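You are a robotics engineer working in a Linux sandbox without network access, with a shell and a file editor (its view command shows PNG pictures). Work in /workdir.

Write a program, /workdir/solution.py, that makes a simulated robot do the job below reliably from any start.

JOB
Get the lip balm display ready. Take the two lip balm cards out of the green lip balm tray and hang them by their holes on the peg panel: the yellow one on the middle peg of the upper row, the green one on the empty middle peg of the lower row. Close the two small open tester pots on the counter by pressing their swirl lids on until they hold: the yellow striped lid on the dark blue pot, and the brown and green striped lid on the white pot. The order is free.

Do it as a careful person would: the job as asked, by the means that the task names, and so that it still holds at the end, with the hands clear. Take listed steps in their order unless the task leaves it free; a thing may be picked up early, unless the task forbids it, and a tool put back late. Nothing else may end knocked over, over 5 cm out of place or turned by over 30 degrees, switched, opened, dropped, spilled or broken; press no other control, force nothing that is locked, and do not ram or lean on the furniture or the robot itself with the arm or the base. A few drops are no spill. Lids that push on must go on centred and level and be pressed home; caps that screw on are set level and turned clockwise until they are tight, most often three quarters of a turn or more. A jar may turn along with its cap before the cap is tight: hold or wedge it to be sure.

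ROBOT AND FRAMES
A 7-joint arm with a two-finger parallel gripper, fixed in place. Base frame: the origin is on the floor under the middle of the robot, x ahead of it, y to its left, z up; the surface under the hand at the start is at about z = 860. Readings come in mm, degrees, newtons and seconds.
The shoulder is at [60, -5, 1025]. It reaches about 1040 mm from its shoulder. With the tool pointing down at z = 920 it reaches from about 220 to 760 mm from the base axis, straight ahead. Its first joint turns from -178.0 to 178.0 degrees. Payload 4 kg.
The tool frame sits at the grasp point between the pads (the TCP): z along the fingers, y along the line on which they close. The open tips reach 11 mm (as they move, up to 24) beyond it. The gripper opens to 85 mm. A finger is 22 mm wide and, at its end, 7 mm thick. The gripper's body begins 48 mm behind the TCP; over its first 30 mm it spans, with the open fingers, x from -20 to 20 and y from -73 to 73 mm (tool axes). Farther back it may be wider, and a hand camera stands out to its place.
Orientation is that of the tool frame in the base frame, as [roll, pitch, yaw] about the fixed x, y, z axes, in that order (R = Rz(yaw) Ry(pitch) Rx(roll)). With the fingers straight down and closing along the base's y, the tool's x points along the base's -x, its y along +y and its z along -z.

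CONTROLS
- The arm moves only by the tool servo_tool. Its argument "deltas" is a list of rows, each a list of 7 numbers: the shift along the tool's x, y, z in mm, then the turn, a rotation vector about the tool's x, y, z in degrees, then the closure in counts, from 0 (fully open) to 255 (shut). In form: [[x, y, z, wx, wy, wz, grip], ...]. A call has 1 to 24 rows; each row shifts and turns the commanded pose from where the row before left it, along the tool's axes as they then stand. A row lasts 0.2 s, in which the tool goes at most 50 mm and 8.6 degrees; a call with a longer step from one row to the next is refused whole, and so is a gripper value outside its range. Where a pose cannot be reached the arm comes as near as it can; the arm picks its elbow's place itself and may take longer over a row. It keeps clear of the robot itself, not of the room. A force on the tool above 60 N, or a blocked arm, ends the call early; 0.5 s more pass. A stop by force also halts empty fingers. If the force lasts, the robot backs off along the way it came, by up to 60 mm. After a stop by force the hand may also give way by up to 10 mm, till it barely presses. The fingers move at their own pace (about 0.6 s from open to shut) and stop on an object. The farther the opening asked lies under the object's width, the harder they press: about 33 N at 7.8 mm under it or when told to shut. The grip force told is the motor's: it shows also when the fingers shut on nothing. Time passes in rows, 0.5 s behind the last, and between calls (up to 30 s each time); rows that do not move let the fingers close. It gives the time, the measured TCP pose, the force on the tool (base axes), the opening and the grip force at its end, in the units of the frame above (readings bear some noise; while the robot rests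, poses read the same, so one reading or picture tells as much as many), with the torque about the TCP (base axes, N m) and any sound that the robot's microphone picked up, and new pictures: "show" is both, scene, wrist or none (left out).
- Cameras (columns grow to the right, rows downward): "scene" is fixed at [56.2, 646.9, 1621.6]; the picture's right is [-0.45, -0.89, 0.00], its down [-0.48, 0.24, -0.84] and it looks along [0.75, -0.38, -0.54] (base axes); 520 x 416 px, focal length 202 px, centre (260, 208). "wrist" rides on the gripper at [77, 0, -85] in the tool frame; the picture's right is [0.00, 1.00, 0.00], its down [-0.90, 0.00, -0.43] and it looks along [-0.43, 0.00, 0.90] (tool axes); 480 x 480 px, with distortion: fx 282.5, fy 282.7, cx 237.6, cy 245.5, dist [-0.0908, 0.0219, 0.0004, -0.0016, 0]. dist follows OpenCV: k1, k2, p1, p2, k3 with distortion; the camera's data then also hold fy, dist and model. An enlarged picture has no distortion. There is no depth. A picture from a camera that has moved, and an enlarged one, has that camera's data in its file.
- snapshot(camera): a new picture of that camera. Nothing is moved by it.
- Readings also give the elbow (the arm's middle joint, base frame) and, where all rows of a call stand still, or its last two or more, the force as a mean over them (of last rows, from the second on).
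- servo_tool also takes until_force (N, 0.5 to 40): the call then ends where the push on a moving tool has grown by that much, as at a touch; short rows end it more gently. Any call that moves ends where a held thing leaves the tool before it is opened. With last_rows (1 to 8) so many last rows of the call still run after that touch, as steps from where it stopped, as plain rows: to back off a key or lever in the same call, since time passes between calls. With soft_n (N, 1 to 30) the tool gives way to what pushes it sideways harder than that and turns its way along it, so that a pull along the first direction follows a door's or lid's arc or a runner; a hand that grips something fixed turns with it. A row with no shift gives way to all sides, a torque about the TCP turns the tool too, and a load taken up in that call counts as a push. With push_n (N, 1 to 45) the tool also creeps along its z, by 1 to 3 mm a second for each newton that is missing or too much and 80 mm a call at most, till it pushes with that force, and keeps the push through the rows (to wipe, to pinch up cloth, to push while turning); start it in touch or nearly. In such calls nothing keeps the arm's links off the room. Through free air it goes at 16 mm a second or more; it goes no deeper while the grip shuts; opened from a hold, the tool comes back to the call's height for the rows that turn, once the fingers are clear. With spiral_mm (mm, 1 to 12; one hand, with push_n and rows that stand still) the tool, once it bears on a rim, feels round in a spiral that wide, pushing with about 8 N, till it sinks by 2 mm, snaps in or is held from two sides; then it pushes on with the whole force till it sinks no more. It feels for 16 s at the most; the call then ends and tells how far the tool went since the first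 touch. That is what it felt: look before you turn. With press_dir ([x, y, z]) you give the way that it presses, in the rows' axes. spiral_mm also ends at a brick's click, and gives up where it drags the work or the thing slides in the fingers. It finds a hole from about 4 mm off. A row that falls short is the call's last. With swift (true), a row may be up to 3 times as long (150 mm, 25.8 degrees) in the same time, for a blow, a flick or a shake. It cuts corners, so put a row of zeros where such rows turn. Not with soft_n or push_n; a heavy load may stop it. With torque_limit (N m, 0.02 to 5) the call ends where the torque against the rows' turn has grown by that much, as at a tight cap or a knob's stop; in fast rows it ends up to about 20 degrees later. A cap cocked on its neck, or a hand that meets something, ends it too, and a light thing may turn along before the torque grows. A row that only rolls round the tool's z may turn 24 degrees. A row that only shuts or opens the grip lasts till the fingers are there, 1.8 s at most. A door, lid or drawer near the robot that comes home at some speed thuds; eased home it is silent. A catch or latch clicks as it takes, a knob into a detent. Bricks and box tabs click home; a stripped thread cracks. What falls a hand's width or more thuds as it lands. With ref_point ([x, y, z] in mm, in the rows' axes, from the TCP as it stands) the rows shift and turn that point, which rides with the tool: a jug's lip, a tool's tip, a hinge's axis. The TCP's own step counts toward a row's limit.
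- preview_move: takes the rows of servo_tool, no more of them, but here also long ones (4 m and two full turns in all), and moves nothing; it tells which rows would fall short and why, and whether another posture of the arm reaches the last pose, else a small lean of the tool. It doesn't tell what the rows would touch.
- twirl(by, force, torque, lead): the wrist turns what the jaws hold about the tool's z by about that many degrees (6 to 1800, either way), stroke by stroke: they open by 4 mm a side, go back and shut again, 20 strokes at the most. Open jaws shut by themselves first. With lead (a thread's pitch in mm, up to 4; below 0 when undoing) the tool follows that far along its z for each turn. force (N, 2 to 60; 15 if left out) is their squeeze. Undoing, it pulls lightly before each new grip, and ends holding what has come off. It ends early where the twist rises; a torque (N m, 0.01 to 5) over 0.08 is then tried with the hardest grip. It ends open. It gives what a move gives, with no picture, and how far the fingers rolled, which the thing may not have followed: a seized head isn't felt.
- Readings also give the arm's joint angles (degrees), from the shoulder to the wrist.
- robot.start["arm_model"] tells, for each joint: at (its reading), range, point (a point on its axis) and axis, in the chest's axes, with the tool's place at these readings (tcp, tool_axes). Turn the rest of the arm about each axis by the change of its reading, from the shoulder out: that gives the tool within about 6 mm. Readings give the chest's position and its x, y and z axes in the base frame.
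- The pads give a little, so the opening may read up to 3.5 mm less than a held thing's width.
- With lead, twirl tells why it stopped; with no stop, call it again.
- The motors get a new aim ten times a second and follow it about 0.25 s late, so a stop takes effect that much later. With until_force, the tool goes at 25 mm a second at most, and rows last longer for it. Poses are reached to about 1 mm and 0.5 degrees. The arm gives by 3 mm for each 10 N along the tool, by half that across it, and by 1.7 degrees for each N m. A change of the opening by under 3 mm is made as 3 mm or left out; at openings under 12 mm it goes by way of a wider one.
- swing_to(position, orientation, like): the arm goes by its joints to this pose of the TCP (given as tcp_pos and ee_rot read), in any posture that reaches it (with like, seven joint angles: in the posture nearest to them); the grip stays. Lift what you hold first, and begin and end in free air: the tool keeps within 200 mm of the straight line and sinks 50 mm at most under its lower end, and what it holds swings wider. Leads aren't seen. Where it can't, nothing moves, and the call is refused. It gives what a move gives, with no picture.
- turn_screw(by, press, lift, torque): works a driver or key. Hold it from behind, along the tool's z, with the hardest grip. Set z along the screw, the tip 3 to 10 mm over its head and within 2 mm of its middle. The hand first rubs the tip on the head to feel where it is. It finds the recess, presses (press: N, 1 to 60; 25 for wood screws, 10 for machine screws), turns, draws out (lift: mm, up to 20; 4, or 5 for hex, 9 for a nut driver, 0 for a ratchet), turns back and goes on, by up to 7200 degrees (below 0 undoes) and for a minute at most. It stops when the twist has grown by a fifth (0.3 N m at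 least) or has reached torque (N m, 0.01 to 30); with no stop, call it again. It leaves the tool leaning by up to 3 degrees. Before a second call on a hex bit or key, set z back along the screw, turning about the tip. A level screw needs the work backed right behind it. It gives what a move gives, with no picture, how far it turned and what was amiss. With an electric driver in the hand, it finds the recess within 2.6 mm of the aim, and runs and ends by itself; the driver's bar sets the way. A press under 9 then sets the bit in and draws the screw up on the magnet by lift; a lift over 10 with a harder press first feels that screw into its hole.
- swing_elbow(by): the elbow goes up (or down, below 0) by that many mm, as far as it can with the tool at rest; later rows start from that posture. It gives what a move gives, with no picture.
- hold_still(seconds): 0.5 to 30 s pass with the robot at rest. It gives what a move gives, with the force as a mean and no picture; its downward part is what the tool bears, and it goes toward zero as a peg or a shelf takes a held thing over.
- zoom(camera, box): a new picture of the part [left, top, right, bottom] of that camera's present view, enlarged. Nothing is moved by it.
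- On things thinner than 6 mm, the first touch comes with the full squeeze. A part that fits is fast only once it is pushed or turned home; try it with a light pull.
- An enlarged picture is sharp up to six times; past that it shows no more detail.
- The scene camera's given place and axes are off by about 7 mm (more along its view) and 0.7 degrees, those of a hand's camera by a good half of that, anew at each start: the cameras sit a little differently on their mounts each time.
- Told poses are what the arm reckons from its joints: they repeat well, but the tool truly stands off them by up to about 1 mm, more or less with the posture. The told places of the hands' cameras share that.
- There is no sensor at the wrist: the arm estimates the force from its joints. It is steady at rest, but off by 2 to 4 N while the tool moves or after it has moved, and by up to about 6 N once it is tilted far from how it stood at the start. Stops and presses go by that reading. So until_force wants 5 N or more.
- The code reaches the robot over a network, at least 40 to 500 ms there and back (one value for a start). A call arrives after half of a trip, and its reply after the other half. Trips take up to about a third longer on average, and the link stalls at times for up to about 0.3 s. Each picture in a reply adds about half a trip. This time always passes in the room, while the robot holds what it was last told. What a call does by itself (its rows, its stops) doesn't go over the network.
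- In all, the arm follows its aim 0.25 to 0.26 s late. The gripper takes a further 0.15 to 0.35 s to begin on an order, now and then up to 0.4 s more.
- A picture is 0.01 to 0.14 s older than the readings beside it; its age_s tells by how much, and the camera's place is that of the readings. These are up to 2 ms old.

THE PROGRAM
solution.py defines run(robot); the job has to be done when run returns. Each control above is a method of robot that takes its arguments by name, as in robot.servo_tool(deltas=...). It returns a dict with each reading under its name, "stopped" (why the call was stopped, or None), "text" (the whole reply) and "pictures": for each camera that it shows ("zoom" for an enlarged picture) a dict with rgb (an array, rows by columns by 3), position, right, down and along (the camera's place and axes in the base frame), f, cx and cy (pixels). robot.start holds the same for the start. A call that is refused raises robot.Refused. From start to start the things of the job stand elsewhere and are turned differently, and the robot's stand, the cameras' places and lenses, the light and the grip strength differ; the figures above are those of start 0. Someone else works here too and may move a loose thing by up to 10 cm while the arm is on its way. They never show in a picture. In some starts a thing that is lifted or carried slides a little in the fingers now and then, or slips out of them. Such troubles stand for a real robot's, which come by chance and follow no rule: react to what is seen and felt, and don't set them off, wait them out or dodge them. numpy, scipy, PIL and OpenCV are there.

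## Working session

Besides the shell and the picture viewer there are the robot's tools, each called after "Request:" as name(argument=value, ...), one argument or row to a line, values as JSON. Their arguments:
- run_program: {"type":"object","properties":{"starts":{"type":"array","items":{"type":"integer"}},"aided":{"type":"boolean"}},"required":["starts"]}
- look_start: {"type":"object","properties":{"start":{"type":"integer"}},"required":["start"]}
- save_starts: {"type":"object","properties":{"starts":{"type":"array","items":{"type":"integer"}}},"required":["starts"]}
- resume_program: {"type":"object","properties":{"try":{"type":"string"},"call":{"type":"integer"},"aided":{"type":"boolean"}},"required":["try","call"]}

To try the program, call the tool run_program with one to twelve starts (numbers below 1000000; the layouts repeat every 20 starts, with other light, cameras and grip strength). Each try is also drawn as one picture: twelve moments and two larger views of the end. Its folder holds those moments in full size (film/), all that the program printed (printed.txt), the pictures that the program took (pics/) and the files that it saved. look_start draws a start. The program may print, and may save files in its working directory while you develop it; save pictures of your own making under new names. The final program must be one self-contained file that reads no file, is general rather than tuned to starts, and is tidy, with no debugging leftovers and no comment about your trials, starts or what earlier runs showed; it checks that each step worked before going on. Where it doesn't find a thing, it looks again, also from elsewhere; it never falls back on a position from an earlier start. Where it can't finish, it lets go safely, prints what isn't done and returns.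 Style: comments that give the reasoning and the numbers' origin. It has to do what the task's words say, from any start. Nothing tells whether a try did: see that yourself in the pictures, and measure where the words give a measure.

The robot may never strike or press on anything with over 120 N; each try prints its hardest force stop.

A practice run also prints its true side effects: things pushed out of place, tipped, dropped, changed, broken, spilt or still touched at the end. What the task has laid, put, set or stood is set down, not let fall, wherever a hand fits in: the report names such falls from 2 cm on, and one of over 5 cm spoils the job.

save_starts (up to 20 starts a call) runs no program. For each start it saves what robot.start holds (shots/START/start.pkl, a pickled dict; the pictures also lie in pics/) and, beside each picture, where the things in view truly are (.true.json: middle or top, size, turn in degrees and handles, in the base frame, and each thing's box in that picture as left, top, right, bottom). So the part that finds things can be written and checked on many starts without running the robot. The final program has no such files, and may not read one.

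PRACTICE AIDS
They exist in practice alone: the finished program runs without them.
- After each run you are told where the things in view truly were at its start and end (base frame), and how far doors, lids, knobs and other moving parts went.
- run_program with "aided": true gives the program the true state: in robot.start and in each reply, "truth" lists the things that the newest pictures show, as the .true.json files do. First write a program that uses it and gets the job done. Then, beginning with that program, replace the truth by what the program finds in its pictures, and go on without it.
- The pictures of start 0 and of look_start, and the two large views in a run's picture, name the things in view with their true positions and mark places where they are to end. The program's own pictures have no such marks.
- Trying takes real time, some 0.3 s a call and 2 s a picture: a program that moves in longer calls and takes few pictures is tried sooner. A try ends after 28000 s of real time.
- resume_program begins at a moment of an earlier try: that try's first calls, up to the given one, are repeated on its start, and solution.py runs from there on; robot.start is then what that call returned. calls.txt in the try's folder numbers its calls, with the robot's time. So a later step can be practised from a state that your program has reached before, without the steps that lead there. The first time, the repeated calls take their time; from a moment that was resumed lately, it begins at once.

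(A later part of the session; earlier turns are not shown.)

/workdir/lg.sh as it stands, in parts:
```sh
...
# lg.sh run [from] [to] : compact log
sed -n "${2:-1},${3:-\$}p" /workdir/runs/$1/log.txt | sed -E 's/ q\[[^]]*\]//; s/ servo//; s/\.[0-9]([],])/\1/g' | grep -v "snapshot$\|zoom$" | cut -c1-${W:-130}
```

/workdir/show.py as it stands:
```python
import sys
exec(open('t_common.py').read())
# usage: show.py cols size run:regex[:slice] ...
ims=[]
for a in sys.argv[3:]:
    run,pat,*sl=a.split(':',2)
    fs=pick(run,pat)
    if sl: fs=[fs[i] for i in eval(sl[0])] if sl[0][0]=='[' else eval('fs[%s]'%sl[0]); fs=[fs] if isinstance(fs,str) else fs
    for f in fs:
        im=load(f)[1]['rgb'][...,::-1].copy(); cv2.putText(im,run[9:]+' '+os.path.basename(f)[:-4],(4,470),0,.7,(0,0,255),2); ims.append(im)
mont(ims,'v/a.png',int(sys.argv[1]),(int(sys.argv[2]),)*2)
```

```bash
cd /workdir && R=$(ls runs | tail -1); grep -v "snapshot$\|_tool$\| rest \| look_at " runs/$R/log.txt | sed -E 's/ q\[[^]]*\]//; s/ servo//; s/\.[0-9]([],])/\1/g' | cut -c1-130 | sed -n '/^ drag\|^ pinch/,/^ room/p'; python show.py 4 320 "$R:turn_over|drag|pinch"
```

```text
 drag 30.0 45.0 -15.0
 T ([700, 87, 879], 110, 167)
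  32 drag t132.1 p[670, 99, 1010] r[172, -27, 14] F[-1, 0, 1] w9.6 g0.0   
  33 drag t134.3 p[682, 84, 931] r[-180, 0, 7] F[1, -0, 2] w9.6 g0.0   
 T ([700, 87, 879], 110, 167)
  34 drag t136.7 p[682, 84, 921] r[179, -0, 7] F[0, -0, 4] w9.6 g0.4 stopped in row 9: the force on the tool changed by as much as
 T ([700, 87, 879], 110, 168)
  35 drag t139.3 p[712, 130, 920] r[179, 0, -7] F[0, 1, 3] w9.6 g0.0   
 T ([700, 87, 879], 109, 167)
  36 drag t140.3 p[712, 129, 980] r[179, 0, -7] F[0, 0, 1] w9.6 g0.2   
 spot [928.5  91.  874] [ 0.5  0.5 -0] [-0.7 -0.1 -0] 0.46
 spot [898.7 226.  907] [ 0.6  0.1 -0] [-0.8  0.1 -0] 0.45
  39 survey t149.8 p[703, 126, 1009] r[-180, -27, 11] F[0, 1, 1] w85.2 g0.1   
 walls [489.9 278.4 860. ] -0.1673266393041702 0.6859903381642513
 walls [719.1 110.2 860. ] -0.9713589687047917 0.42857142857142855
 spot [698.7  90.8 895] [ 0.9  0.3 -0. ] [ 0.1 -0.2 -1. ] 0.85
 spot [678.1 169.2 867] [ 0.7  0.3 -0] [ 0.7 -0.4  0] 0.53
 spot [811.2 211.8 883. ] [ 0.6  0.3 -0] [0.  0.9 0] 0.45
 spot [699.2  91.3 895] [ 0.9  0.3 -0. ] [ 0.  -0.2 -1. ] 0.98
 drag 45.0 30.0 -30.0
 T ([700, 87, 879], 109, 167)
  50 drag t185.9 p[668, 100, 1008] r[171, -28, 14] F[-1, -0, 1] w10.5 g0.1   
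  51 drag t188.0 p[682, 85, 930] r[180, 0, 7] F[1, 0, 1] w10.5 g0.1   
 T ([700, 87, 879], 109, 167)
  52 drag t190.3 p[682, 84, 921] r[180, -0, 7] F[-0, 1, 4] w10.5 g0.3 stopped in row 9: the force on the tool changed by as much a
 T ([700, 87, 879], 109, 169)
  53 drag t193.1 p[727, 115, 919] r[179, 0, -22] F[-0, 0, 0] w10.5 g0.0   
 T ([704, 88, 879], 99, 167)
  54 drag t194.2 p[727, 114, 979] r[180, 0, -22] F[0, 1, 1] w10.5 g0.0   
 spot [698.9 105.8 888] [ 1.   0.1 -0. ] [ 0.1 -1.  -0] 0.56
 spot [890.6 100.1 924] [ 0.5 -0.5 -0] [-0.8  0.  -0] 0.49
 spot [900.6  35.7 913] [ 0.5  0.5 -0] [-0.8 -0.1 -0] 0.49
  57 survey t203.3 p[717, 107, 1009] r[179, -27, 9] F[-2, -0, 3] w85.2 g0.0   
 walls [488.  278.3 860. ] -0.9358612033812643 0.58
 walls [721.9 111.1 860. ] -0.4687193846338127 0.40145985401459855
 spot [674.9 171.1 884] [-1.  -0.1 -0. ] [-0.1  0.4  0] 0.49
 spot [460.9 278.2 863] [-0.9  0.1  0] [-0.4  0.2 -0] 0.57
 spot [703.8  91.6 896] [ 1.   0.1 -0. ] [ 0.  -0.2 -1. ] 0.98
 spot [644.4 171.6 877] [0.4 0.  0] [-0.8 -0.4  0] 0.5
 spot [704.3  92.  895] [ 1.   0.1 -0. ] [-0.  -0.2 -1. ] 0.97
 drag -15.0 30.0 0.0
 T ([704, 88, 879], 99, 167)
  68 drag t230.1 p[677, 103, 1009] r[171, -26, 15] F[-1, -0, 2] w9.9 g0.0   
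  69 drag t232.1 p[687, 89, 932] r[179, -0, 8] F[0, 1, 0] w9.9 g0.1   
 T ([704, 88, 879], 99, 167)
  70 drag t234.3 p[687, 89, 921] r[179, -0, 8] F[-0, 1, 4] w9.9 g0.1 stopped in row 8: the force on the tool changed by as much as
 T ([704, 88, 879], 99, 168)
  71 drag t236.1 p[673, 119, 920] r[179, -0, 8] F[1, 1, 2] w9.9 g0.2   
 T ([705, 88, 879], 99, 167)
  72 drag t237.1 p[672, 119, 979] r[179, -0, 8] F[0, -1, 2] w9.9 g0.1   
 spot [696.3 175.2 892] [-0.9 -0.2  0] [0.2 0.5 0] 0.48
 spot [704.5  92.1 894] [ 1.   0.2 -0. ] [-0.  -0.2 -1. ] 0.81
 spot [703.3  94.4 887] [0.9 0.3 0] [-0.2  0.9 -0] 0.64
 spot [684.9 171.5 862] [-1.  -0.  -0] [-0.1  0.5  0] 0.53
 spot [704.4  91.8 894] [ 1.   0.2 -0. ] [ 0.  -0.2 -1. ] 0.84
 drag 45.0 45.0 -15.0
 T ([705, 88, 879], 99, 167)
  79 drag t265.2 p[602, 109, 999] r[152, -28, 30] F[-1, 1, 1] w9.9 g0.1   
  80 drag t267.6 p[687, 89, 930] r[-180, 0, 8] F[0, 1, 2] w9.9 g0.0   
 T ([705, 88, 879], 99, 167)
  81 drag t269.7 p[687, 88, 921] r[179, 0, 8] F[-0, 0, 3] w9.9 g0.1 stopped in row 8: the force on the tool changed by as much as 
 T ([705, 88, 879], 99, 168)
  82 drag t272.5 p[732, 135, 919] r[179, -0, -6] F[0, -0, 3] w9.9 g0.0   
 T ([705, 89, 879], 99, 167)
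  83 drag t273.7 p[733, 134, 981] r[179, -0, -6] F[0, 1, 2] w9.9 g0.1   
 spot [905.8 121.6 906] [ 0.5 -0.5 -0] [-0.8  0.1 -0] 0.46
 spot [914.2 143.3 893. ] [ 0.6  0.1 -0] [-0.8 -0.1 -0] 0.49
  86 survey t285.4 p[723, 127, 1009] r[179, -28, 11] F[-0, -0, 2] w85.2 g0.1   
  87 unwind swing t287.4 p[723, 127, 1009] r[179, -28, 11] F[-1, 1, 2] w85.2 g0.1   
  94 unwind swing t297.6 p[264, 342, 1092] r[165, -24, 69] F[-1, -0, 1] w85.2 g0.1   
 walls [488.7 276.9 860. ] 0.4798022307439855 0.6042780748663101
 walls [722.2 109.3 860. ] 0.3676575731650624 0.49333333333333335
 spot [704.6  92.4 896] [ 1.   0.2 -0. ] [-0.  -0.2 -1. ] 0.97
 spot [705.   92.7 895] [ 1.   0.2 -0. ] [-0.  -0.2 -1. ] 0.98
yellow card: it could not be turned face up
  99 withdraw t313.0 p[679, 102, 1010] r[172, -26, 13] F[-3, -0, 1] w85.2 g0.2   
  100 withdraw t314.1 p[651, 103, 1063] r[172, -26, 13] F[-2, 0, 1] w85.2 g0.0   
RESULT it could not be turned face up
```

View /workdir/v/a.png

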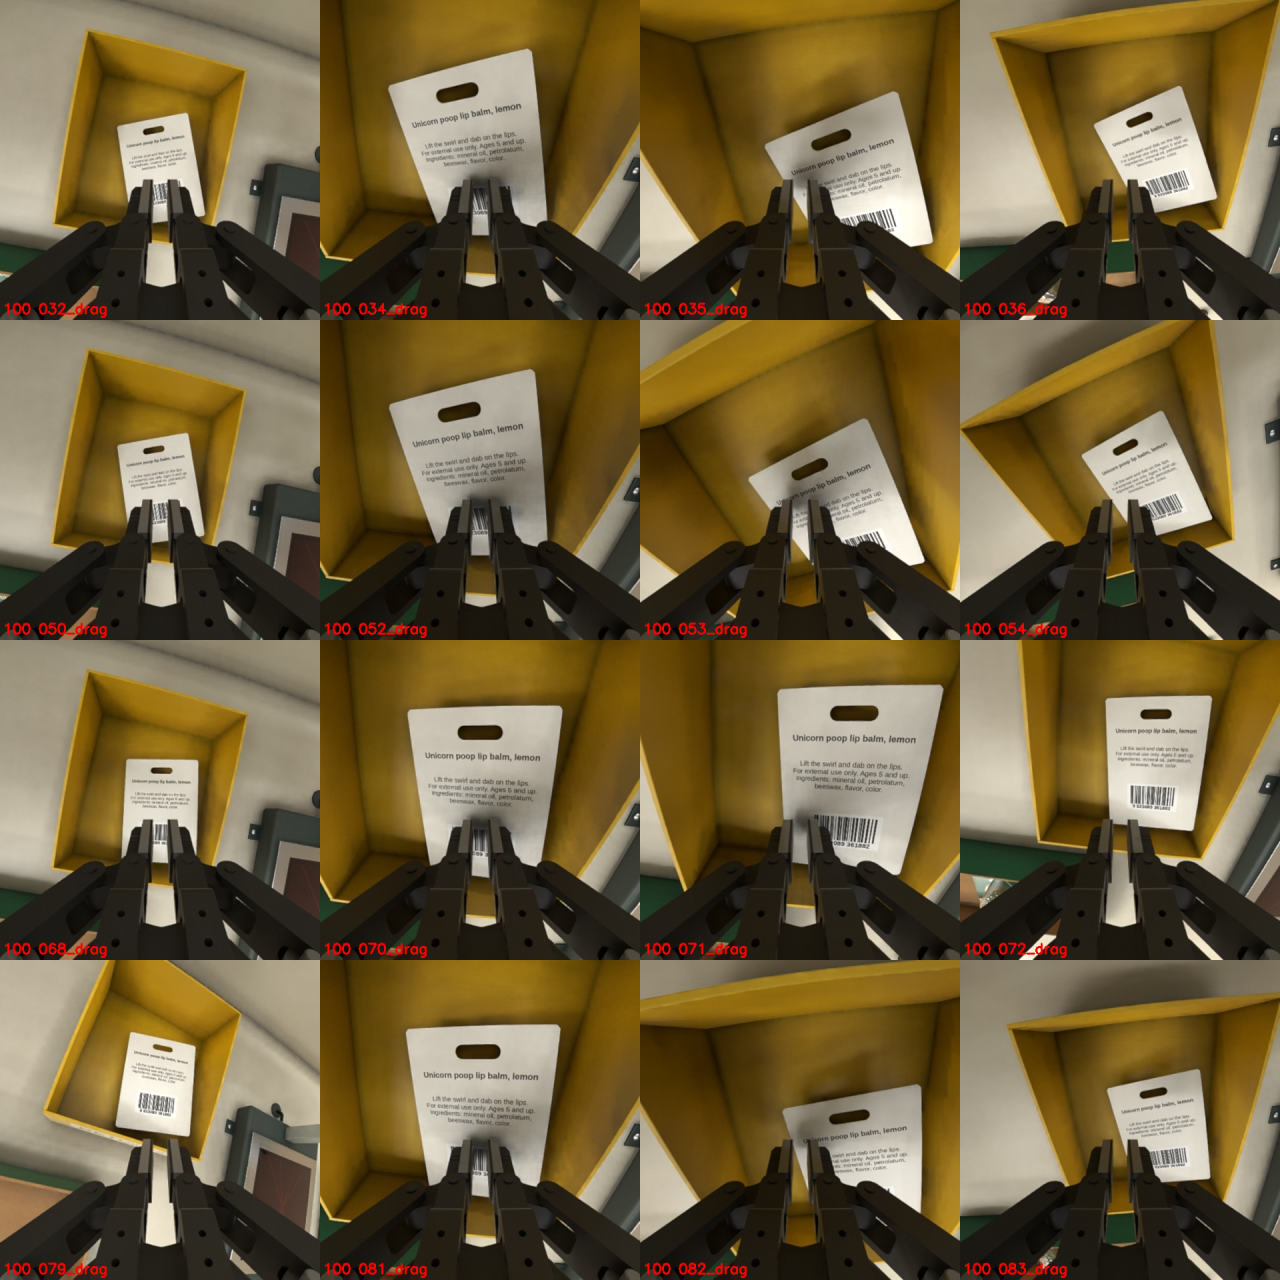

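```bash
cd /workdir && wc -l src/*.py && cat src/0_doc.py src/a_head.py src/e_arm.py
```

```text
    7 src/0_doc.py
   86 src/a_head.py
  292 src/b_view.py
   88 src/c_round.py
  113 src/d_card.py
  215 src/e_arm.py
  148 src/f_station.py
  340 src/g_hang.py
  219 src/h_close.py
   39 src/i_run.py
 1547 total
"""Hang two lip balm cards on their pegs and press the lids on two tester pots.

All is found with the hand's camera, by fitting the things' known outlines to its pictures.
Each step looks at what it did, and starts afresh when a thing has moved or slipped.
Lengths are in mm, angles in degrees, forces in newtons.
"""

import warnings
from collections import namedtuple
from contextlib import suppress
from itertools import product

import cv2
import numpy as np
from scipy import ndimage
from scipy.spatial.transform import Rotation

COUNTER = 860.0
UP = np.array([0.0, 0.0, 1.0])


# ---------------------------------------------------------------- geometry

def turn(axis, degrees):
    return Rotation.from_euler(axis, degrees, degrees=True).as_matrix()


def heading(vector):
    return float(np.degrees(np.arctan2(vector[1], vector[0])))


def length(vector):
    return float(np.linalg.norm(vector))


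def angle_between(first, second):
    return float(np.degrees(np.arctan2(length(np.cross(first, second)), first @ second)))


def apart(places, distance):
    """The places without those that lie near an earlier one."""
    kept = []
    for place in places:
        if all(length((place - other)[:2]) > distance for other in kept):
            kept.append(place)
    return kept


class Pose(namedtuple("Pose", "p R")):
    """A frame: its origin p and its axes, the columns of R."""

    def at(self, points):
        """Points given in this frame, in the frame around it."""
        return np.asarray(points, float) @ self.R.T + self.p

    def __mul__(self, inner):
        return Pose(self.at(inner.p), self.R @ inner.R)

    def inverse(self):
        return Pose(-self.R.T @ self.p, self.R.T)

    def shifted(self, offset):
        return Pose(self.p + offset, self.R)

    def backed(self, distance):
        return self.shifted(-distance * self.R[:, 2])

    def changed(self, step):
        """Shifted by step[:3] and turned by step[3:], both in its own axes."""
        spin = Rotation.from_rotvec(step[3:], degrees=True).as_matrix()
        return Pose(self.at(step[:3]), self.R @ spin)

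    def step_to(self, other):
        spin = Rotation.from_matrix(self.R.T @ other.R).as_rotvec(degrees=True)
        return np.r_[self.R.T @ (other.p - self.p), spin]


def upright(point, yaw=0.0):
    return Pose(np.array(point, float), turn("z", yaw))


ORIGIN = upright([0, 0, 0])


def hand_axes(yaw, pitch=0.0):
    """Fingers down with the camera towards yaw, then raised that way by pitch."""
    return turn("z", yaw) @ turn("y", -pitch) @ np.diag([1.0, -1.0, -1.0])


def tool_pose(reply):
    axes = Rotation.from_euler("xyz", reply["ee_rot"], degrees=True).as_matrix()
    return Pose(np.array(reply["tcp_pos"], float), axes)



# ---------------------------------------------------------------- the arm

class Failed(Exception):
    """A step did not work out; the text says why."""


class Slipped(Failed):
    """The held thing has left the fingers."""


class Hopeless(Failed):
    """Another try would end the same way."""


# From the arm model: the shoulder's place and the lengths of upper arm, forearm and hand.
SHOULDER = np.array([60.0, 0.0, 1025.0])
UPPER_ARM, FOREARM, HAND = 420.8, 314.4, 309.5


def bearing(point):
    return heading(point - SHOULDER)


def joints_for(pose):
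    """Joint angles with the elbow up, or None where the arm cannot take that pose."""
    wrist = pose.at([0, 0, -HAND]) - SHOULDER
    reach = length(wrist)
    # The elbow joint's stops, at 2 and 145 degrees, with a margin.
    if not 252 < reach < 728:
        return None
    lean = np.degrees(np.arctan2(length(wrist[:2]), wrist[2]))
    upper, fore = (np.degrees(np.arccos((a * a + reach * reach - b * b) / (2 * a * reach)))
                   for a, b in ((UPPER_ARM, FOREARM), (FOREARM, UPPER_ARM)))
    hand = (turn("z", heading(wrist)) @ turn("y", lean + fore)).T @ pose.R @ turn("z", 180)
    roll, bend, spin = -heading(hand[:, 2]), angle_between(hand[:, 2], UP), heading(-hand[2])
    joints = np.array([heading(wrist), lean - upper, 0, upper + fore, roll, bend, spin])
    return joints if bend < 114 and abs(spin) < 172 else None


def strain(pose):
    """By how many degrees a pose has the wrist too straight or rolled too far to move freely."""
    joints = joints_for(pose)
    return np.inf if joints is None else max(0.0, 22 - joints[5]) + max(0.0, abs(joints[4]) - 85)


def awkwardness(pose):
    """Also counts, in degrees, how far a pose takes the arm towards its joints' stops."""
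    return strain(pose) + np.maximum(np.abs(joints_for(pose)) - [60, 55, 0, 120, 55, 85, 130], 0).sum()


def closure_for(opening):
    return int(np.clip(3 * (85 - opening), 0, 255))


def finger_tips(opening):
    """How far the tips reach beyond the TCP; measured by touching the counter."""
    return np.interp(opening, [32, 47, 68, 85], [23.5, 21.5, 17, 11])


def hand_boxes(opening):
    """Boxes around the hand, as lowest and highest corners in the tool's axes.

    From the tips back: pads, finger backs, links, knuckles, wrist and camera. Each box
    runs on behind the wrist, so that they also hold the way in.
    """
    half, tips = opening / 2, finger_tips(opening)
    high = np.array([[11, half + 8, tips], [14, half + 16, tips - 22], [20, half + 30, tips - 42],
                     [20, 60 + 0.15 * opening, -48], [45, 45, -78], [100, 35, -70]])
    low = np.c_[-high[:, :2], np.full(len(high), -HAND)]
    low[-1, 0] = 0
    return low, high


def around_base(angle, radius, height, pitch=0.0):
    """A pose of the hand that faces away from the shoulder."""
    return Pose(upright([*SHOULDER[:2], 0], angle).at([radius, 0, height]), hand_axes(angle, pitch))


def arc_between(start, goal, spacing=80):
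    """Poses on a way round the base; the wrist turns through its middle, not its stop."""
    def polar(pose):
        angle = bearing(pose.p)
        spin = Rotation.from_matrix(hand_axes(angle).T @ pose.R).as_rotvec(degrees=True)
        return np.r_[angle, length((pose.p - SHOULDER)[:2]), pose.p[2], spin]

    first, last = polar(start), polar(goal)
    count = 1 + int(max(length(goal.p - start.p) / spacing, length(last[3:] - first[3:]) / 45))
    return [around_base(*mix[:3]).changed(np.r_[0, 0, 0, mix[3:]])
            for mix in np.linspace(first, last, count + 1)[1:]]


class Arm:
    """Moves to poses in the base frame and takes pictures with the hand's camera."""

    def __init__(self, robot):
        self.robot, self.reply = robot, robot.start
        # Rows add up on the commanded pose, not on the measured one, so it is kept here.
        self.aim = self.pose
        self.closure, self.holding = 0, False
        self.picture = robot.start["pictures"]["wrist"]
        self.mount = self.pose.inverse() * View(self.picture).camera
        self.mount_error, self.white = ORIGIN, 200.0

    @property
    def pose(self):
        return tool_pose(self.reply)

    @property
    def heard(self):
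        return self.reply.get("heard") or ""

    def check_hold(self):
        if self.holding and (self.reply["gripper_force"] < 0.7 or self.reply["grip_width"] < 15
                             or "left the tool" in (self.reply["stopped"] or "")):
            self.holding = False
            raise Slipped("it slipped out of the fingers")

    def move(self, *goals, pace=45.0, touch=None):
        """Go straight from goal to goal, pace mm to a row. False if a touch ended it."""
        poses = [self.aim]
        for goal in goals:
            start, step = poses[-1], poses[-1].step_to(goal)
            count = 1 + int(max(length(step[:3]) / pace, length(step[3:]) / min(pace / 2, 8.0)))
            poses += [start.changed(step * k / count) for k in range(1, count + 1)]
        while len(poses) > 1:
            part, poses = poses[:25], poses[24:]
            rows = [[*map(float, a.step_to(b)), self.closure] for a, b in zip(part, part[1:])]
            self.reply = self.robot.servo_tool(deltas=rows, **({"until_force": touch} if touch else {}))
            self.aim, stopped = part[-1], self.reply["stopped"]
            if stopped and touch and "left the tool" not in stopped:
                # The command stays on its line, as far along as the tool has come.
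                way = (part[-1].p - part[-2].p) / length(part[-1].p - part[-2].p)
                self.aim = self.aim.shifted(way * ((self.pose.p - self.aim.p) @ way))
            elif stopped or length(self.pose.p - self.aim.p) > 30:
                self.aim = self.pose
                self.check_hold()
                raise Failed(f"the arm did not get through ({stopped or 'out of reach'})")
            self.check_hold()
            if stopped:
                return False
        return True

    def travel(self, goal, height=COUNTER + 130):
        """Go to a pose above all that stands on the counter; the returns bin is 85 mm high."""
        start, end = (pose.shifted(UP * max(0.0, height - pose.p[2])) for pose in (self.aim, goal))
        self.move(start, *arc_between(start, end), goal)

    def swing(self, goal):
        """Go by the joints, which also puts the elbow back up. For high poses only."""
        with warnings.catch_warnings(action="ignore"):
            angles = Rotation.from_matrix(goal.R).as_euler("xyz", degrees=True)
        try:
            self.reply = self.robot.swing_to(position=goal.p.tolist(), orientation=angles.tolist(),
                                             like=joints_for(goal).tolist())
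            self.aim = self.pose if self.reply["stopped"] else goal
        except self.robot.Refused:
            self.travel(goal)

    def rest(self):
        """Draw the hand up and in, to the middle of all the joints' ranges."""
        goal = around_base(np.clip(bearing(self.aim.p), -45, 45), 385, 1220, 22)
        with suppress(Failed):
            self.travel(goal, COUNTER + 220)
        self.swing(goal)

    def unwind(self):
        """Rows let the elbow drift sideways and the wrist wind up, which costs reach."""
        if abs(self.reply["joint angles"][2]) > 25:
            self.reply = self.robot.swing_elbow(by=200)
        roll, bend = self.reply["joint angles"][4:6]
        if abs(roll) > 100 or bend < 0:
            self.rest()

    def grip(self, closure):
        self.closure = closure
        self.reply = self.robot.servo_tool(deltas=[[0, 0, 0, 0, 0, 0, closure]])
        self.check_hold()

    def take(self):
        self.holding = True
        self.grip(255)

    def let_go(self, closure):
        self.holding = False
        self.grip(closure)

    def withdraw(self):
        """Set down whatever is still held, open the fingers a little and draw them back."""
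        with suppress(Failed):
            if self.holding:
                self.move(self.aim.shifted((COUNTER - self.aim.p[2]) * UP), pace=5, touch=6)
        self.let_go(min(self.closure, closure_for(max(self.reply["grip_width"] + 10, 52))))
        with suppress(Failed):
            self.move(self.aim.backed(60), pace=25)

    def view(self, picture):
        return View(picture, self.mount, self.mount_error, self.white, self.reply["grip_width"])

    def snapshot(self):
        return self.robot.snapshot(camera="wrist")["pictures"]["wrist"]

    def look(self):
        return self.view(self.snapshot())

    def zoom(self, point, size):
        """An enlarged picture, about size mm wide, around a point."""
        whole = self.view(self.picture)
        whole.camera = self.pose * self.mount * self.mount_error
        # An 80 pixel box is enlarged six times; a smaller one shows no more.
        half = int(np.clip(size / 2 * whole.focal[0] / max(whole.local(point)[2], 50.0), 40, 200))
        u, v = np.clip(whole.pixels(point), half, np.array(whole.rgb.shape[1::-1]) - half).astype(int).tolist()
        reply = self.robot.zoom(camera="wrist", box=[u - half, v - half, u + half, v + half])
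        return self.view(reply["pictures"]["zoom"])
```

```bash
cd /workdir && cat src/g_hang.py
```

```text
# ---------------------------------------------------------------- hanging the cards

Grasp = namedtuple("Grasp", "pose width")


def blister_grasp(spin=0, lean=0, roll=0):
    """A pose of the hand, in a card's frame, for taking it by its blister, and its width there.

    The blister is a drop, 33 mm tall and 68 mm long. Its round part, 47 mm wide, lies 24 mm
    below the card's middle. Closed on it, the finger tips are about 21.5 mm beyond the TCP.
    Their lowest corner stays 2 mm over the card.
    """
    middle, width = (-16, 68) if abs(spin) == 90 else (-24, 47)
    rise = 2 + np.abs(np.sin(np.radians([lean, roll]))) @ [11, width / 2 + 10]
    axes = hand_axes(spin, lean) @ turn("x", roll)
    return Grasp(Pose(np.array([middle, 0, rise]), axes).backed(finger_tips(width)), width)


def pinch_axes(yaw, slope, spin):
    """Fingers that point towards yaw and so many degrees down, one above the other."""
    return hand_axes(yaw, 90 - slope) @ turn("z", spin)


class CardHanger:
    """Takes a card by its blister and threads it on its peg."""

    GRASP = blister_grasp()
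    # The fingers come down this much wider than the blister.
    PLAY = 14
    # Where to pinch a card: x and y on its rim, the way in, and how far the blister lets a finger in.
    PINCHES = ((62.5, 20, 180, 22), (60, 43, -135, 24), (30, 45, -90, 20), (-60, 43, -45, 22))

    def __init__(self, station):
        self.station, self.arm = station, station.arm
        self.pegs, self.homes = {}, {}

    def hang(self, card):
        if card not in self.pegs:
            self.pegs[card] = self.find_peg(card)
        peg, pose = self.pegs[card], self.find(card, self.station.views)
        for _ in range(4):
            if pose.R[2, 2] < 0:
                pose = self.find(card, [self.station.look_at(self.turn_over(pose))])
        if pose.R[2, 2] < 0:
            raise Hopeless("it could not be turned face up")
        self.homes.setdefault(card, pose)
        grasp = self.choose_grasp(pose)
        if grasp is not self.GRASP:
            # It lies awkwardly, so it is first laid where the usual grasp has room.
            pose = self.lay_down(card, self.pick(card, pose, grasp), grasp)
            pose = self.find(card, [self.station.look_at(pose.p)])
        held = self.pick(card, pose, self.GRASP)
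        try:
            self.arm.travel(self.on_tip(peg, held, -50), COUNTER)
            # A card that slips at the peg may be on it already.
            with suppress(Slipped):
                self.thread(card, peg, held)
        except Failed:
            if self.arm.holding:
                del self.pegs[card]
                self.arm.move(self.arm.aim.backed(50), pace=15)
                self.lay_down(card, held, self.GRASP)
            raise
        if not self.hangs(card, peg):
            raise Slipped("it does not hang on its peg")

    # -- finding

    def find_peg(self, card):
        """The panel's frame at the tip of the card's peg.

        The tip is seen from where the slot will be, so that the errors of arm and camera
        are the same for both and cancel.
        """
        for sides in ((-35, 0, 35), (45, 15, -25)):
            guess, views = self.station.panel.shifted(-card.drop * UP), []
            for side in sides:
                pose = guess * TIP * upright([0, side, 10]) * upright(-SLOT) * self.GRASP.pose
                self.arm.move(pose) if views else self.arm.travel(pose)
                views.append(self.arm.zoom(guess.p, 60))
            tip, support = find_tip(views, guess)
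            print(" peg", tip, support)
            if support > 0.5:
                return Pose(tip, guess.R)
            self.arm.move(self.arm.aim.backed(120))
            self.station.panel = self.station.find_panel()[0]
        raise Failed("its peg was not found")

    def measure(self, card, pose, spread):
        """The pose of a card before the fingers, near a guess, or None if it is not there."""
        views = [self.arm.look()]
        fits = [fit_card(views, pose, CARD_EDGES)]
        if fits[0][1] < 0.95:
            # A squeezed card looks a few percent narrower.
            guesses = pose, card.front.match(views, pose, spread)[0]
            fits += [fit_card(views, guess, CARD_EDGES * [1, narrowed, 1])
                     for guess in guesses for narrowed in (1, 0.98, 0.95)]
        fitted, support = max(fits, key=lambda fit: fit[1])
        print(" card", fitted.p, fitted.R[:, 0], fitted.R[:, 2], [round(f[1], 2) for f in fits])
        return fitted if support > 0.6 else None

    def spots(self, card, views):
        """Poses that the card may have on the counter, with their quality, the best first."""
        found = []
        for side in (card.front, CARD_BACK):
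            patches = sorted((patch for view in views for patch in side.patches(view, COUNTER + 25, 40)
                              if self.station.within(patch[1])), key=lambda patch: -patch[0])
            for place in apart([place for _, place in patches], 60)[:5]:
                pose, quality = search_card(side, views, place)
                if quality > 0.45 and COUNTER - 15 < pose.p[2] < COUNTER + 120:
                    print(" spot", pose.p, pose.R[:, 0], pose.R[:, 2], round(quality, 2))
                    found.append((pose, quality))
                    if quality > 0.78:
                        return found[-1:]
        return sorted(found, key=lambda fit: -fit[1])

    def find(self, card, views):
        """Look closely at the likeliest places, and survey anew if it is at none of them."""
        for again in range(3):
            spots = self.spots(card, self.station.survey() if again else views)
            for rough in [pose for pose, quality in spots[:2] if again or quality > 0.6]:
                facing = turn("z", -bearing(rough.p)) @ (np.sign(rough.R[2, 2] + 0.1) * rough.R[:, 2] + UP)
                seen = []
                # A second picture, from nearer the base, settles what the first leaves in doubt.
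                for offset, needed in (([0, 0, 0], 0.85), ([-90, 50, -20], 0.62)):
                    seen.append(self.station.look_at(rough.p, 260 * facing / length(facing) + offset))
                    for pose, quality in self.spots(card, seen)[:1]:
                        if quality > needed:
                            return pose
        raise Hopeless("it was not found")

    # -- handling

    def room(self, pose, grasp):
        """The hand's clearance at a card and lifted from it."""
        return min(self.station.clearance((pose * grasp.pose).shifted(up * UP), grasp.width + self.PLAY)
                   for up in (0, 50, 110))

    def choose_grasp(self, pose):
        """The usual grasp if it has room, else the one with most room and least slant."""
        print(" room", self.room(pose, self.GRASP))
        if self.room(pose, self.GRASP) > 2:
            return self.GRASP
        options = []
        spins = (0, 25, -25, 45, -45, 90, -90, 135, -135, 155, -155, 180)
        for angles in product(spins, (0, 20, -20, 45, -45), (0, 15, -15)):
            room = self.room(pose, blister_grasp(*angles))
            # The drop's pointed end gives the worst hold.
            effort = 6 * abs(np.sin(np.radians(angles[0]))) + np.abs(angles) @ [0.01, 0.04, 0.2]
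            options.append((min(room, 12) - effort, room, angles))
        _, room, angles = max(options)
        print(" grasp", angles, room)
        if room < -4:
            raise Hopeless("it lies where the hand has no room")
        return blister_grasp(*angles) if any(angles) else self.GRASP

    def pick(self, card, pose, grasp):
        """Take the card and lift it clear; returns its pose in the tool's frame."""
        arm, walls = self.arm, self.station.walls()
        arm.let_go(closure_for(grasp.width + self.PLAY))
        arm.travel((pose * grasp.pose).backed(55))
        for distance in (4, 0):
            # Someone may move the card meanwhile; the usual grasp keeps it in view on the way down.
            if grasp is self.GRASP:
                pose = self.measure(card, pose, [2, 2, 2, 2, 2, 2])
            if not pose or not arm.move((pose * grasp.pose).backed(distance), pace=15, touch=8) and distance:
                raise Failed("it was not where it had been seen")
        arm.grip(closure_for(grasp.width - (4 if grasp is self.GRASP else 0)))
        self.tighten()
        held = arm.pose.inverse() * pose
        # Up over the nearest walls, then out from under the pegs.
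        top = walls[np.linalg.norm(walls - pose.p, axis=1) < 130, 2].max(initial=COUNTER + 40)
        lifted = arm.aim.shifted((top + 20 - pose.at(WHOLE_CARD[:, 0])[:, 2].min()) * UP)
        under = max(0.0, self.station.panel.inverse().at(pose.p)[0] + 130)
        arm.move(lifted, lifted.shifted(-under * self.station.panel.R[:, 0]))
        self.tighten()
        return held

    def tighten(self):
        """Shut in the least steps, of 3 mm or about 7 N, until the hold is good enough.

        From about 14 N on the blister dents, and at a dent of 4 mm it cracks.
        """
        arm = self.arm
        while arm.reply["gripper_force"] < 5.5 and arm.closure < 160:
            arm.grip(arm.closure + 9)
        arm.holding = True
        arm.check_hold()

    def lay_down(self, card, held, grasp):
        """Lay a held card where it came from, or on a free part of the counter; returns where."""
        arm, home = self.arm, self.homes[card]
        spots = [upright(place + UP, bearing(place) + aside)
                 for place in self.station.free_places(home.p, 85)[:8] for aside in (0, 60, -60, 120, -120)]
        for spot in [home] + spots:
            if min(self.room(spot, grasp), self.room(spot, self.GRASP)) > 2:
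                arm.travel((spot * held.inverse()).shifted(20 * UP), COUNTER + 160)
                arm.move(arm.aim.shifted(-26 * UP), pace=4, touch=5)
                arm.let_go(closure_for(grasp.width + self.PLAY))
                arm.move(arm.aim.backed(50))
                return spot
        raise Failed("there was no room to lay it down")

    def choose_pinch(self, pose, needed=-4):
        """For a card on its blister: the hand's pose, opening and spin at an edge, or None.

        The blister holds the edges 2 to 4 cm over the counter, so one finger fits under them.
        """
        options = []
        for (x, y, inwards, depth), side, aside, slope, spin in product(
                self.PINCHES, (1, -1), (0, 20, -20), range(25, 90, 10), (90, -90)):
            edge = pose.at([x, side * y, 0])
            axes = pinch_axes(heading(pose.R @ turn("z", side * inwards + aside)[:, 0]), slope, spin)
            down = -np.sign(axes[2, 1]) * axes[:, 1]
            # The lower finger passes 4 mm under the edge, and the upper one stays over the card.
            opening = max(40, 4 + (2 + depth * axes[:, 2] @ pose.R[:, 2]) / max(down @ pose.R[:, 2], 0.01))
            goal = Pose(edge - (opening / 2 - 4) * down, axes).backed(finger_tips(opening) - depth)
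            if opening < 85 and (edge + depth * axes[:, 2] + 11 * down)[2] > COUNTER:
                room = min(self.station.clearance(goal.shifted(up * UP), opening) for up in (0, 100))
                if room > needed:
                    effort = 0.15 * slope + 0.03 * abs(aside) + 0.1 * (awkwardness(goal) - edge[2])
                    options.append((effort - min(room, 6), (goal, opening, spin)))
        return min(options, key=lambda option: option[0], default=(0, None))[1]

    def drag(self, pose):
        """Slide a card on its blister, with the finger tips on its back, to where it can be pinched."""
        arm, station = self.arm, self.station
        middle, obstacles = pose.at([-18, 0, 0]), station.obstacles()
        ways = sorted(grid(span(60, 15), span(60, 15), span(45, 15)), key=length)
        for x, y, spin in ways[1:]:
            shift = upright(middle + station.counter.R @ [x, y, 0], spin) * upright(-middle)
            blocked = np.all(np.abs((shift * pose).inverse().at(obstacles)) < [62, 45, 40], 1).any()
            if blocked or not self.choose_pinch(shift * pose, 10):
                continue
            print(" drag", x, y, spin)
            for pitch in (0, 15, 30):
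                over = Pose(middle, hand_axes(bearing(middle), pitch)).backed(finger_tips(10))
                if min(station.clearance(at, 10) for at in (over, shift * over)) > 0:
                    arm.let_go(closure_for(10))
                    arm.travel(over.shifted(12 * UP))
                    arm.move(over.shifted(-8 * UP), pace=2, touch=6)
                    arm.move(shift * arm.aim.shifted(-UP), pace=6)
                    arm.move(arm.aim.shifted(60 * UP))
                    return (shift * pose).p
        raise Hopeless("it lies face down where the hand has no room")

    def pinch(self, goal, opening):
        arm = self.arm
        arm.let_go(closure_for(opening))
        arm.rest()
        arm.travel(goal.backed(45))
        if not arm.move(goal, pace=6, touch=12):
            raise Failed("something was in the fingers' way")
        # The card swings into line with the pads as they shut, so the hand rises meanwhile.
        # That swing may stop the arm, as if the card had left it.
        arm.closure = 255
        with suppress(Failed):
            arm.move(arm.aim.shifted(70 * UP), pace=6)
        arm.move(goal.shifted(170 * UP), pace=20)

    def turn_over(self, pose):
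        """Lay a card that has fallen on its blister on its back; returns where."""
        arm, station = self.arm, self.station
        pinch = self.choose_pinch(pose)
        if not pinch:
            return self.drag(pose)
        print(" pinch", pinch[0].R[:, 2], pinch[1:])
        self.pinch(*pinch[:2])
        spin, options = -pinch[2], []
        for place, aside in product(station.free_places(pose.p, 85), range(-90, 91, 30)):
            # Sloping by 30 degrees, the card's far edge just reaches the counter.
            goal = Pose(place + 20 * UP, pinch_axes(bearing(place) + aside, 30, spin)).backed(70)
            if all(station.clearance(at, 45) > 2 for at in (goal, goal.backed(70), goal.shifted(130 * UP))):
                options.append((awkwardness(goal), goal, place))
        if not options:
            raise Failed("there was no room to turn it over")
        _, goal, place = min(options, key=lambda option: option[0])
        arm.rest()
        arm.travel(goal.shifted(40 * UP), COUNTER + 220)
        arm.move(goal, pace=4, touch=5)
        arm.let_go(closure_for(45))
        arm.move(arm.aim.backed(70), pace=10)
        arm.rest()
        return place

    @staticmethod
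    def slot_at(peg, held, ahead, down, pitch=90 - BEND):
        """The hand's pose that has the slot so far beyond and below the peg's tip."""
        return peg * Pose(np.array([ahead, 0, -down]), turn("y", -pitch)) * upright(-SLOT) * held.inverse()

    def on_tip(self, peg, held, depth):
        return self.slot_at(peg, held, depth * np.cos(np.radians(BEND)), depth * np.sin(np.radians(BEND)))

    def thread(self, card, peg, held):
        arm = self.arm

        def slot_seen():
            """The slot's place in the tip's frame. The card may have slid in the fingers."""
            nonlocal held
            self.tighten()
            pose = self.measure(card, arm.pose * held, [3, 3, 2, 4, 4, 4])
            if not pose:
                raise Failed("it was not seen in the fingers")
            held = arm.pose.inverse() * pose
            print(" slot", (peg * TIP).inverse().at(pose.at(SLOT)), held.p)
            return (peg * TIP).inverse().at(pose.at(SLOT))

        for _ in range(4):
            arm.move(self.on_tip(peg, held, -14), pace=20)
            slot_seen()
            # What the arm lacks of its aim now, it will still lack 2 cm farther on.
            lag = arm.aim.p - arm.pose.p
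            arm.move(*(self.on_tip(peg, held, depth).shifted(lag) for depth in (-7, 7)), pace=7)
            # A tip that misses the slot holds the card back. The slot leaves the rod
            # 2 mm above and below, and 11 mm to each side.
            above, aside, before = slot_seen()
            if before < -3.5 and abs(above) < 3 and abs(aside) < 11:
                # Down the bent end, then 3 cm along the level rod, 7.4 mm under the tip.
                arm.move(self.on_tip(peg, held, 13).shifted(lag),
                         self.slot_at(peg, held, 40, 7.4, 65).shifted(lag), pace=7)
                return
        raise Failed("its hole did not go over the peg")

    def hangs(self, card, peg):
        """Let go, draw back and see whether the rod runs through the card's slot."""
        self.arm.let_go(closure_for(self.GRASP.width + self.PLAY))
        viewpoint = self.slot_at(peg, self.GRASP.pose.inverse(), 40, 7.4, 65).backed(70)
        self.arm.move(self.arm.aim.backed(50), viewpoint, pace=25)
        hanging = peg * Pose(np.array([40, 0, -9.5]), turn("y", -90)) * upright(-SLOT)
        for _ in range(3):
            pose = self.measure(card, hanging, [3, 5, 15, 6, 12, 5])
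            if pose:
                ahead, aside, up = peg.inverse().at(pose.at(SLOT))
                print(" hangs", ahead, aside, up)
                if 5 < ahead < 90 and abs(aside) < 14 and abs(up + 9.5) < 12:
                    return True
            self.arm.move(self.arm.aim.shifted(peg.R @ [-15, 0, 10]))
        return False
```

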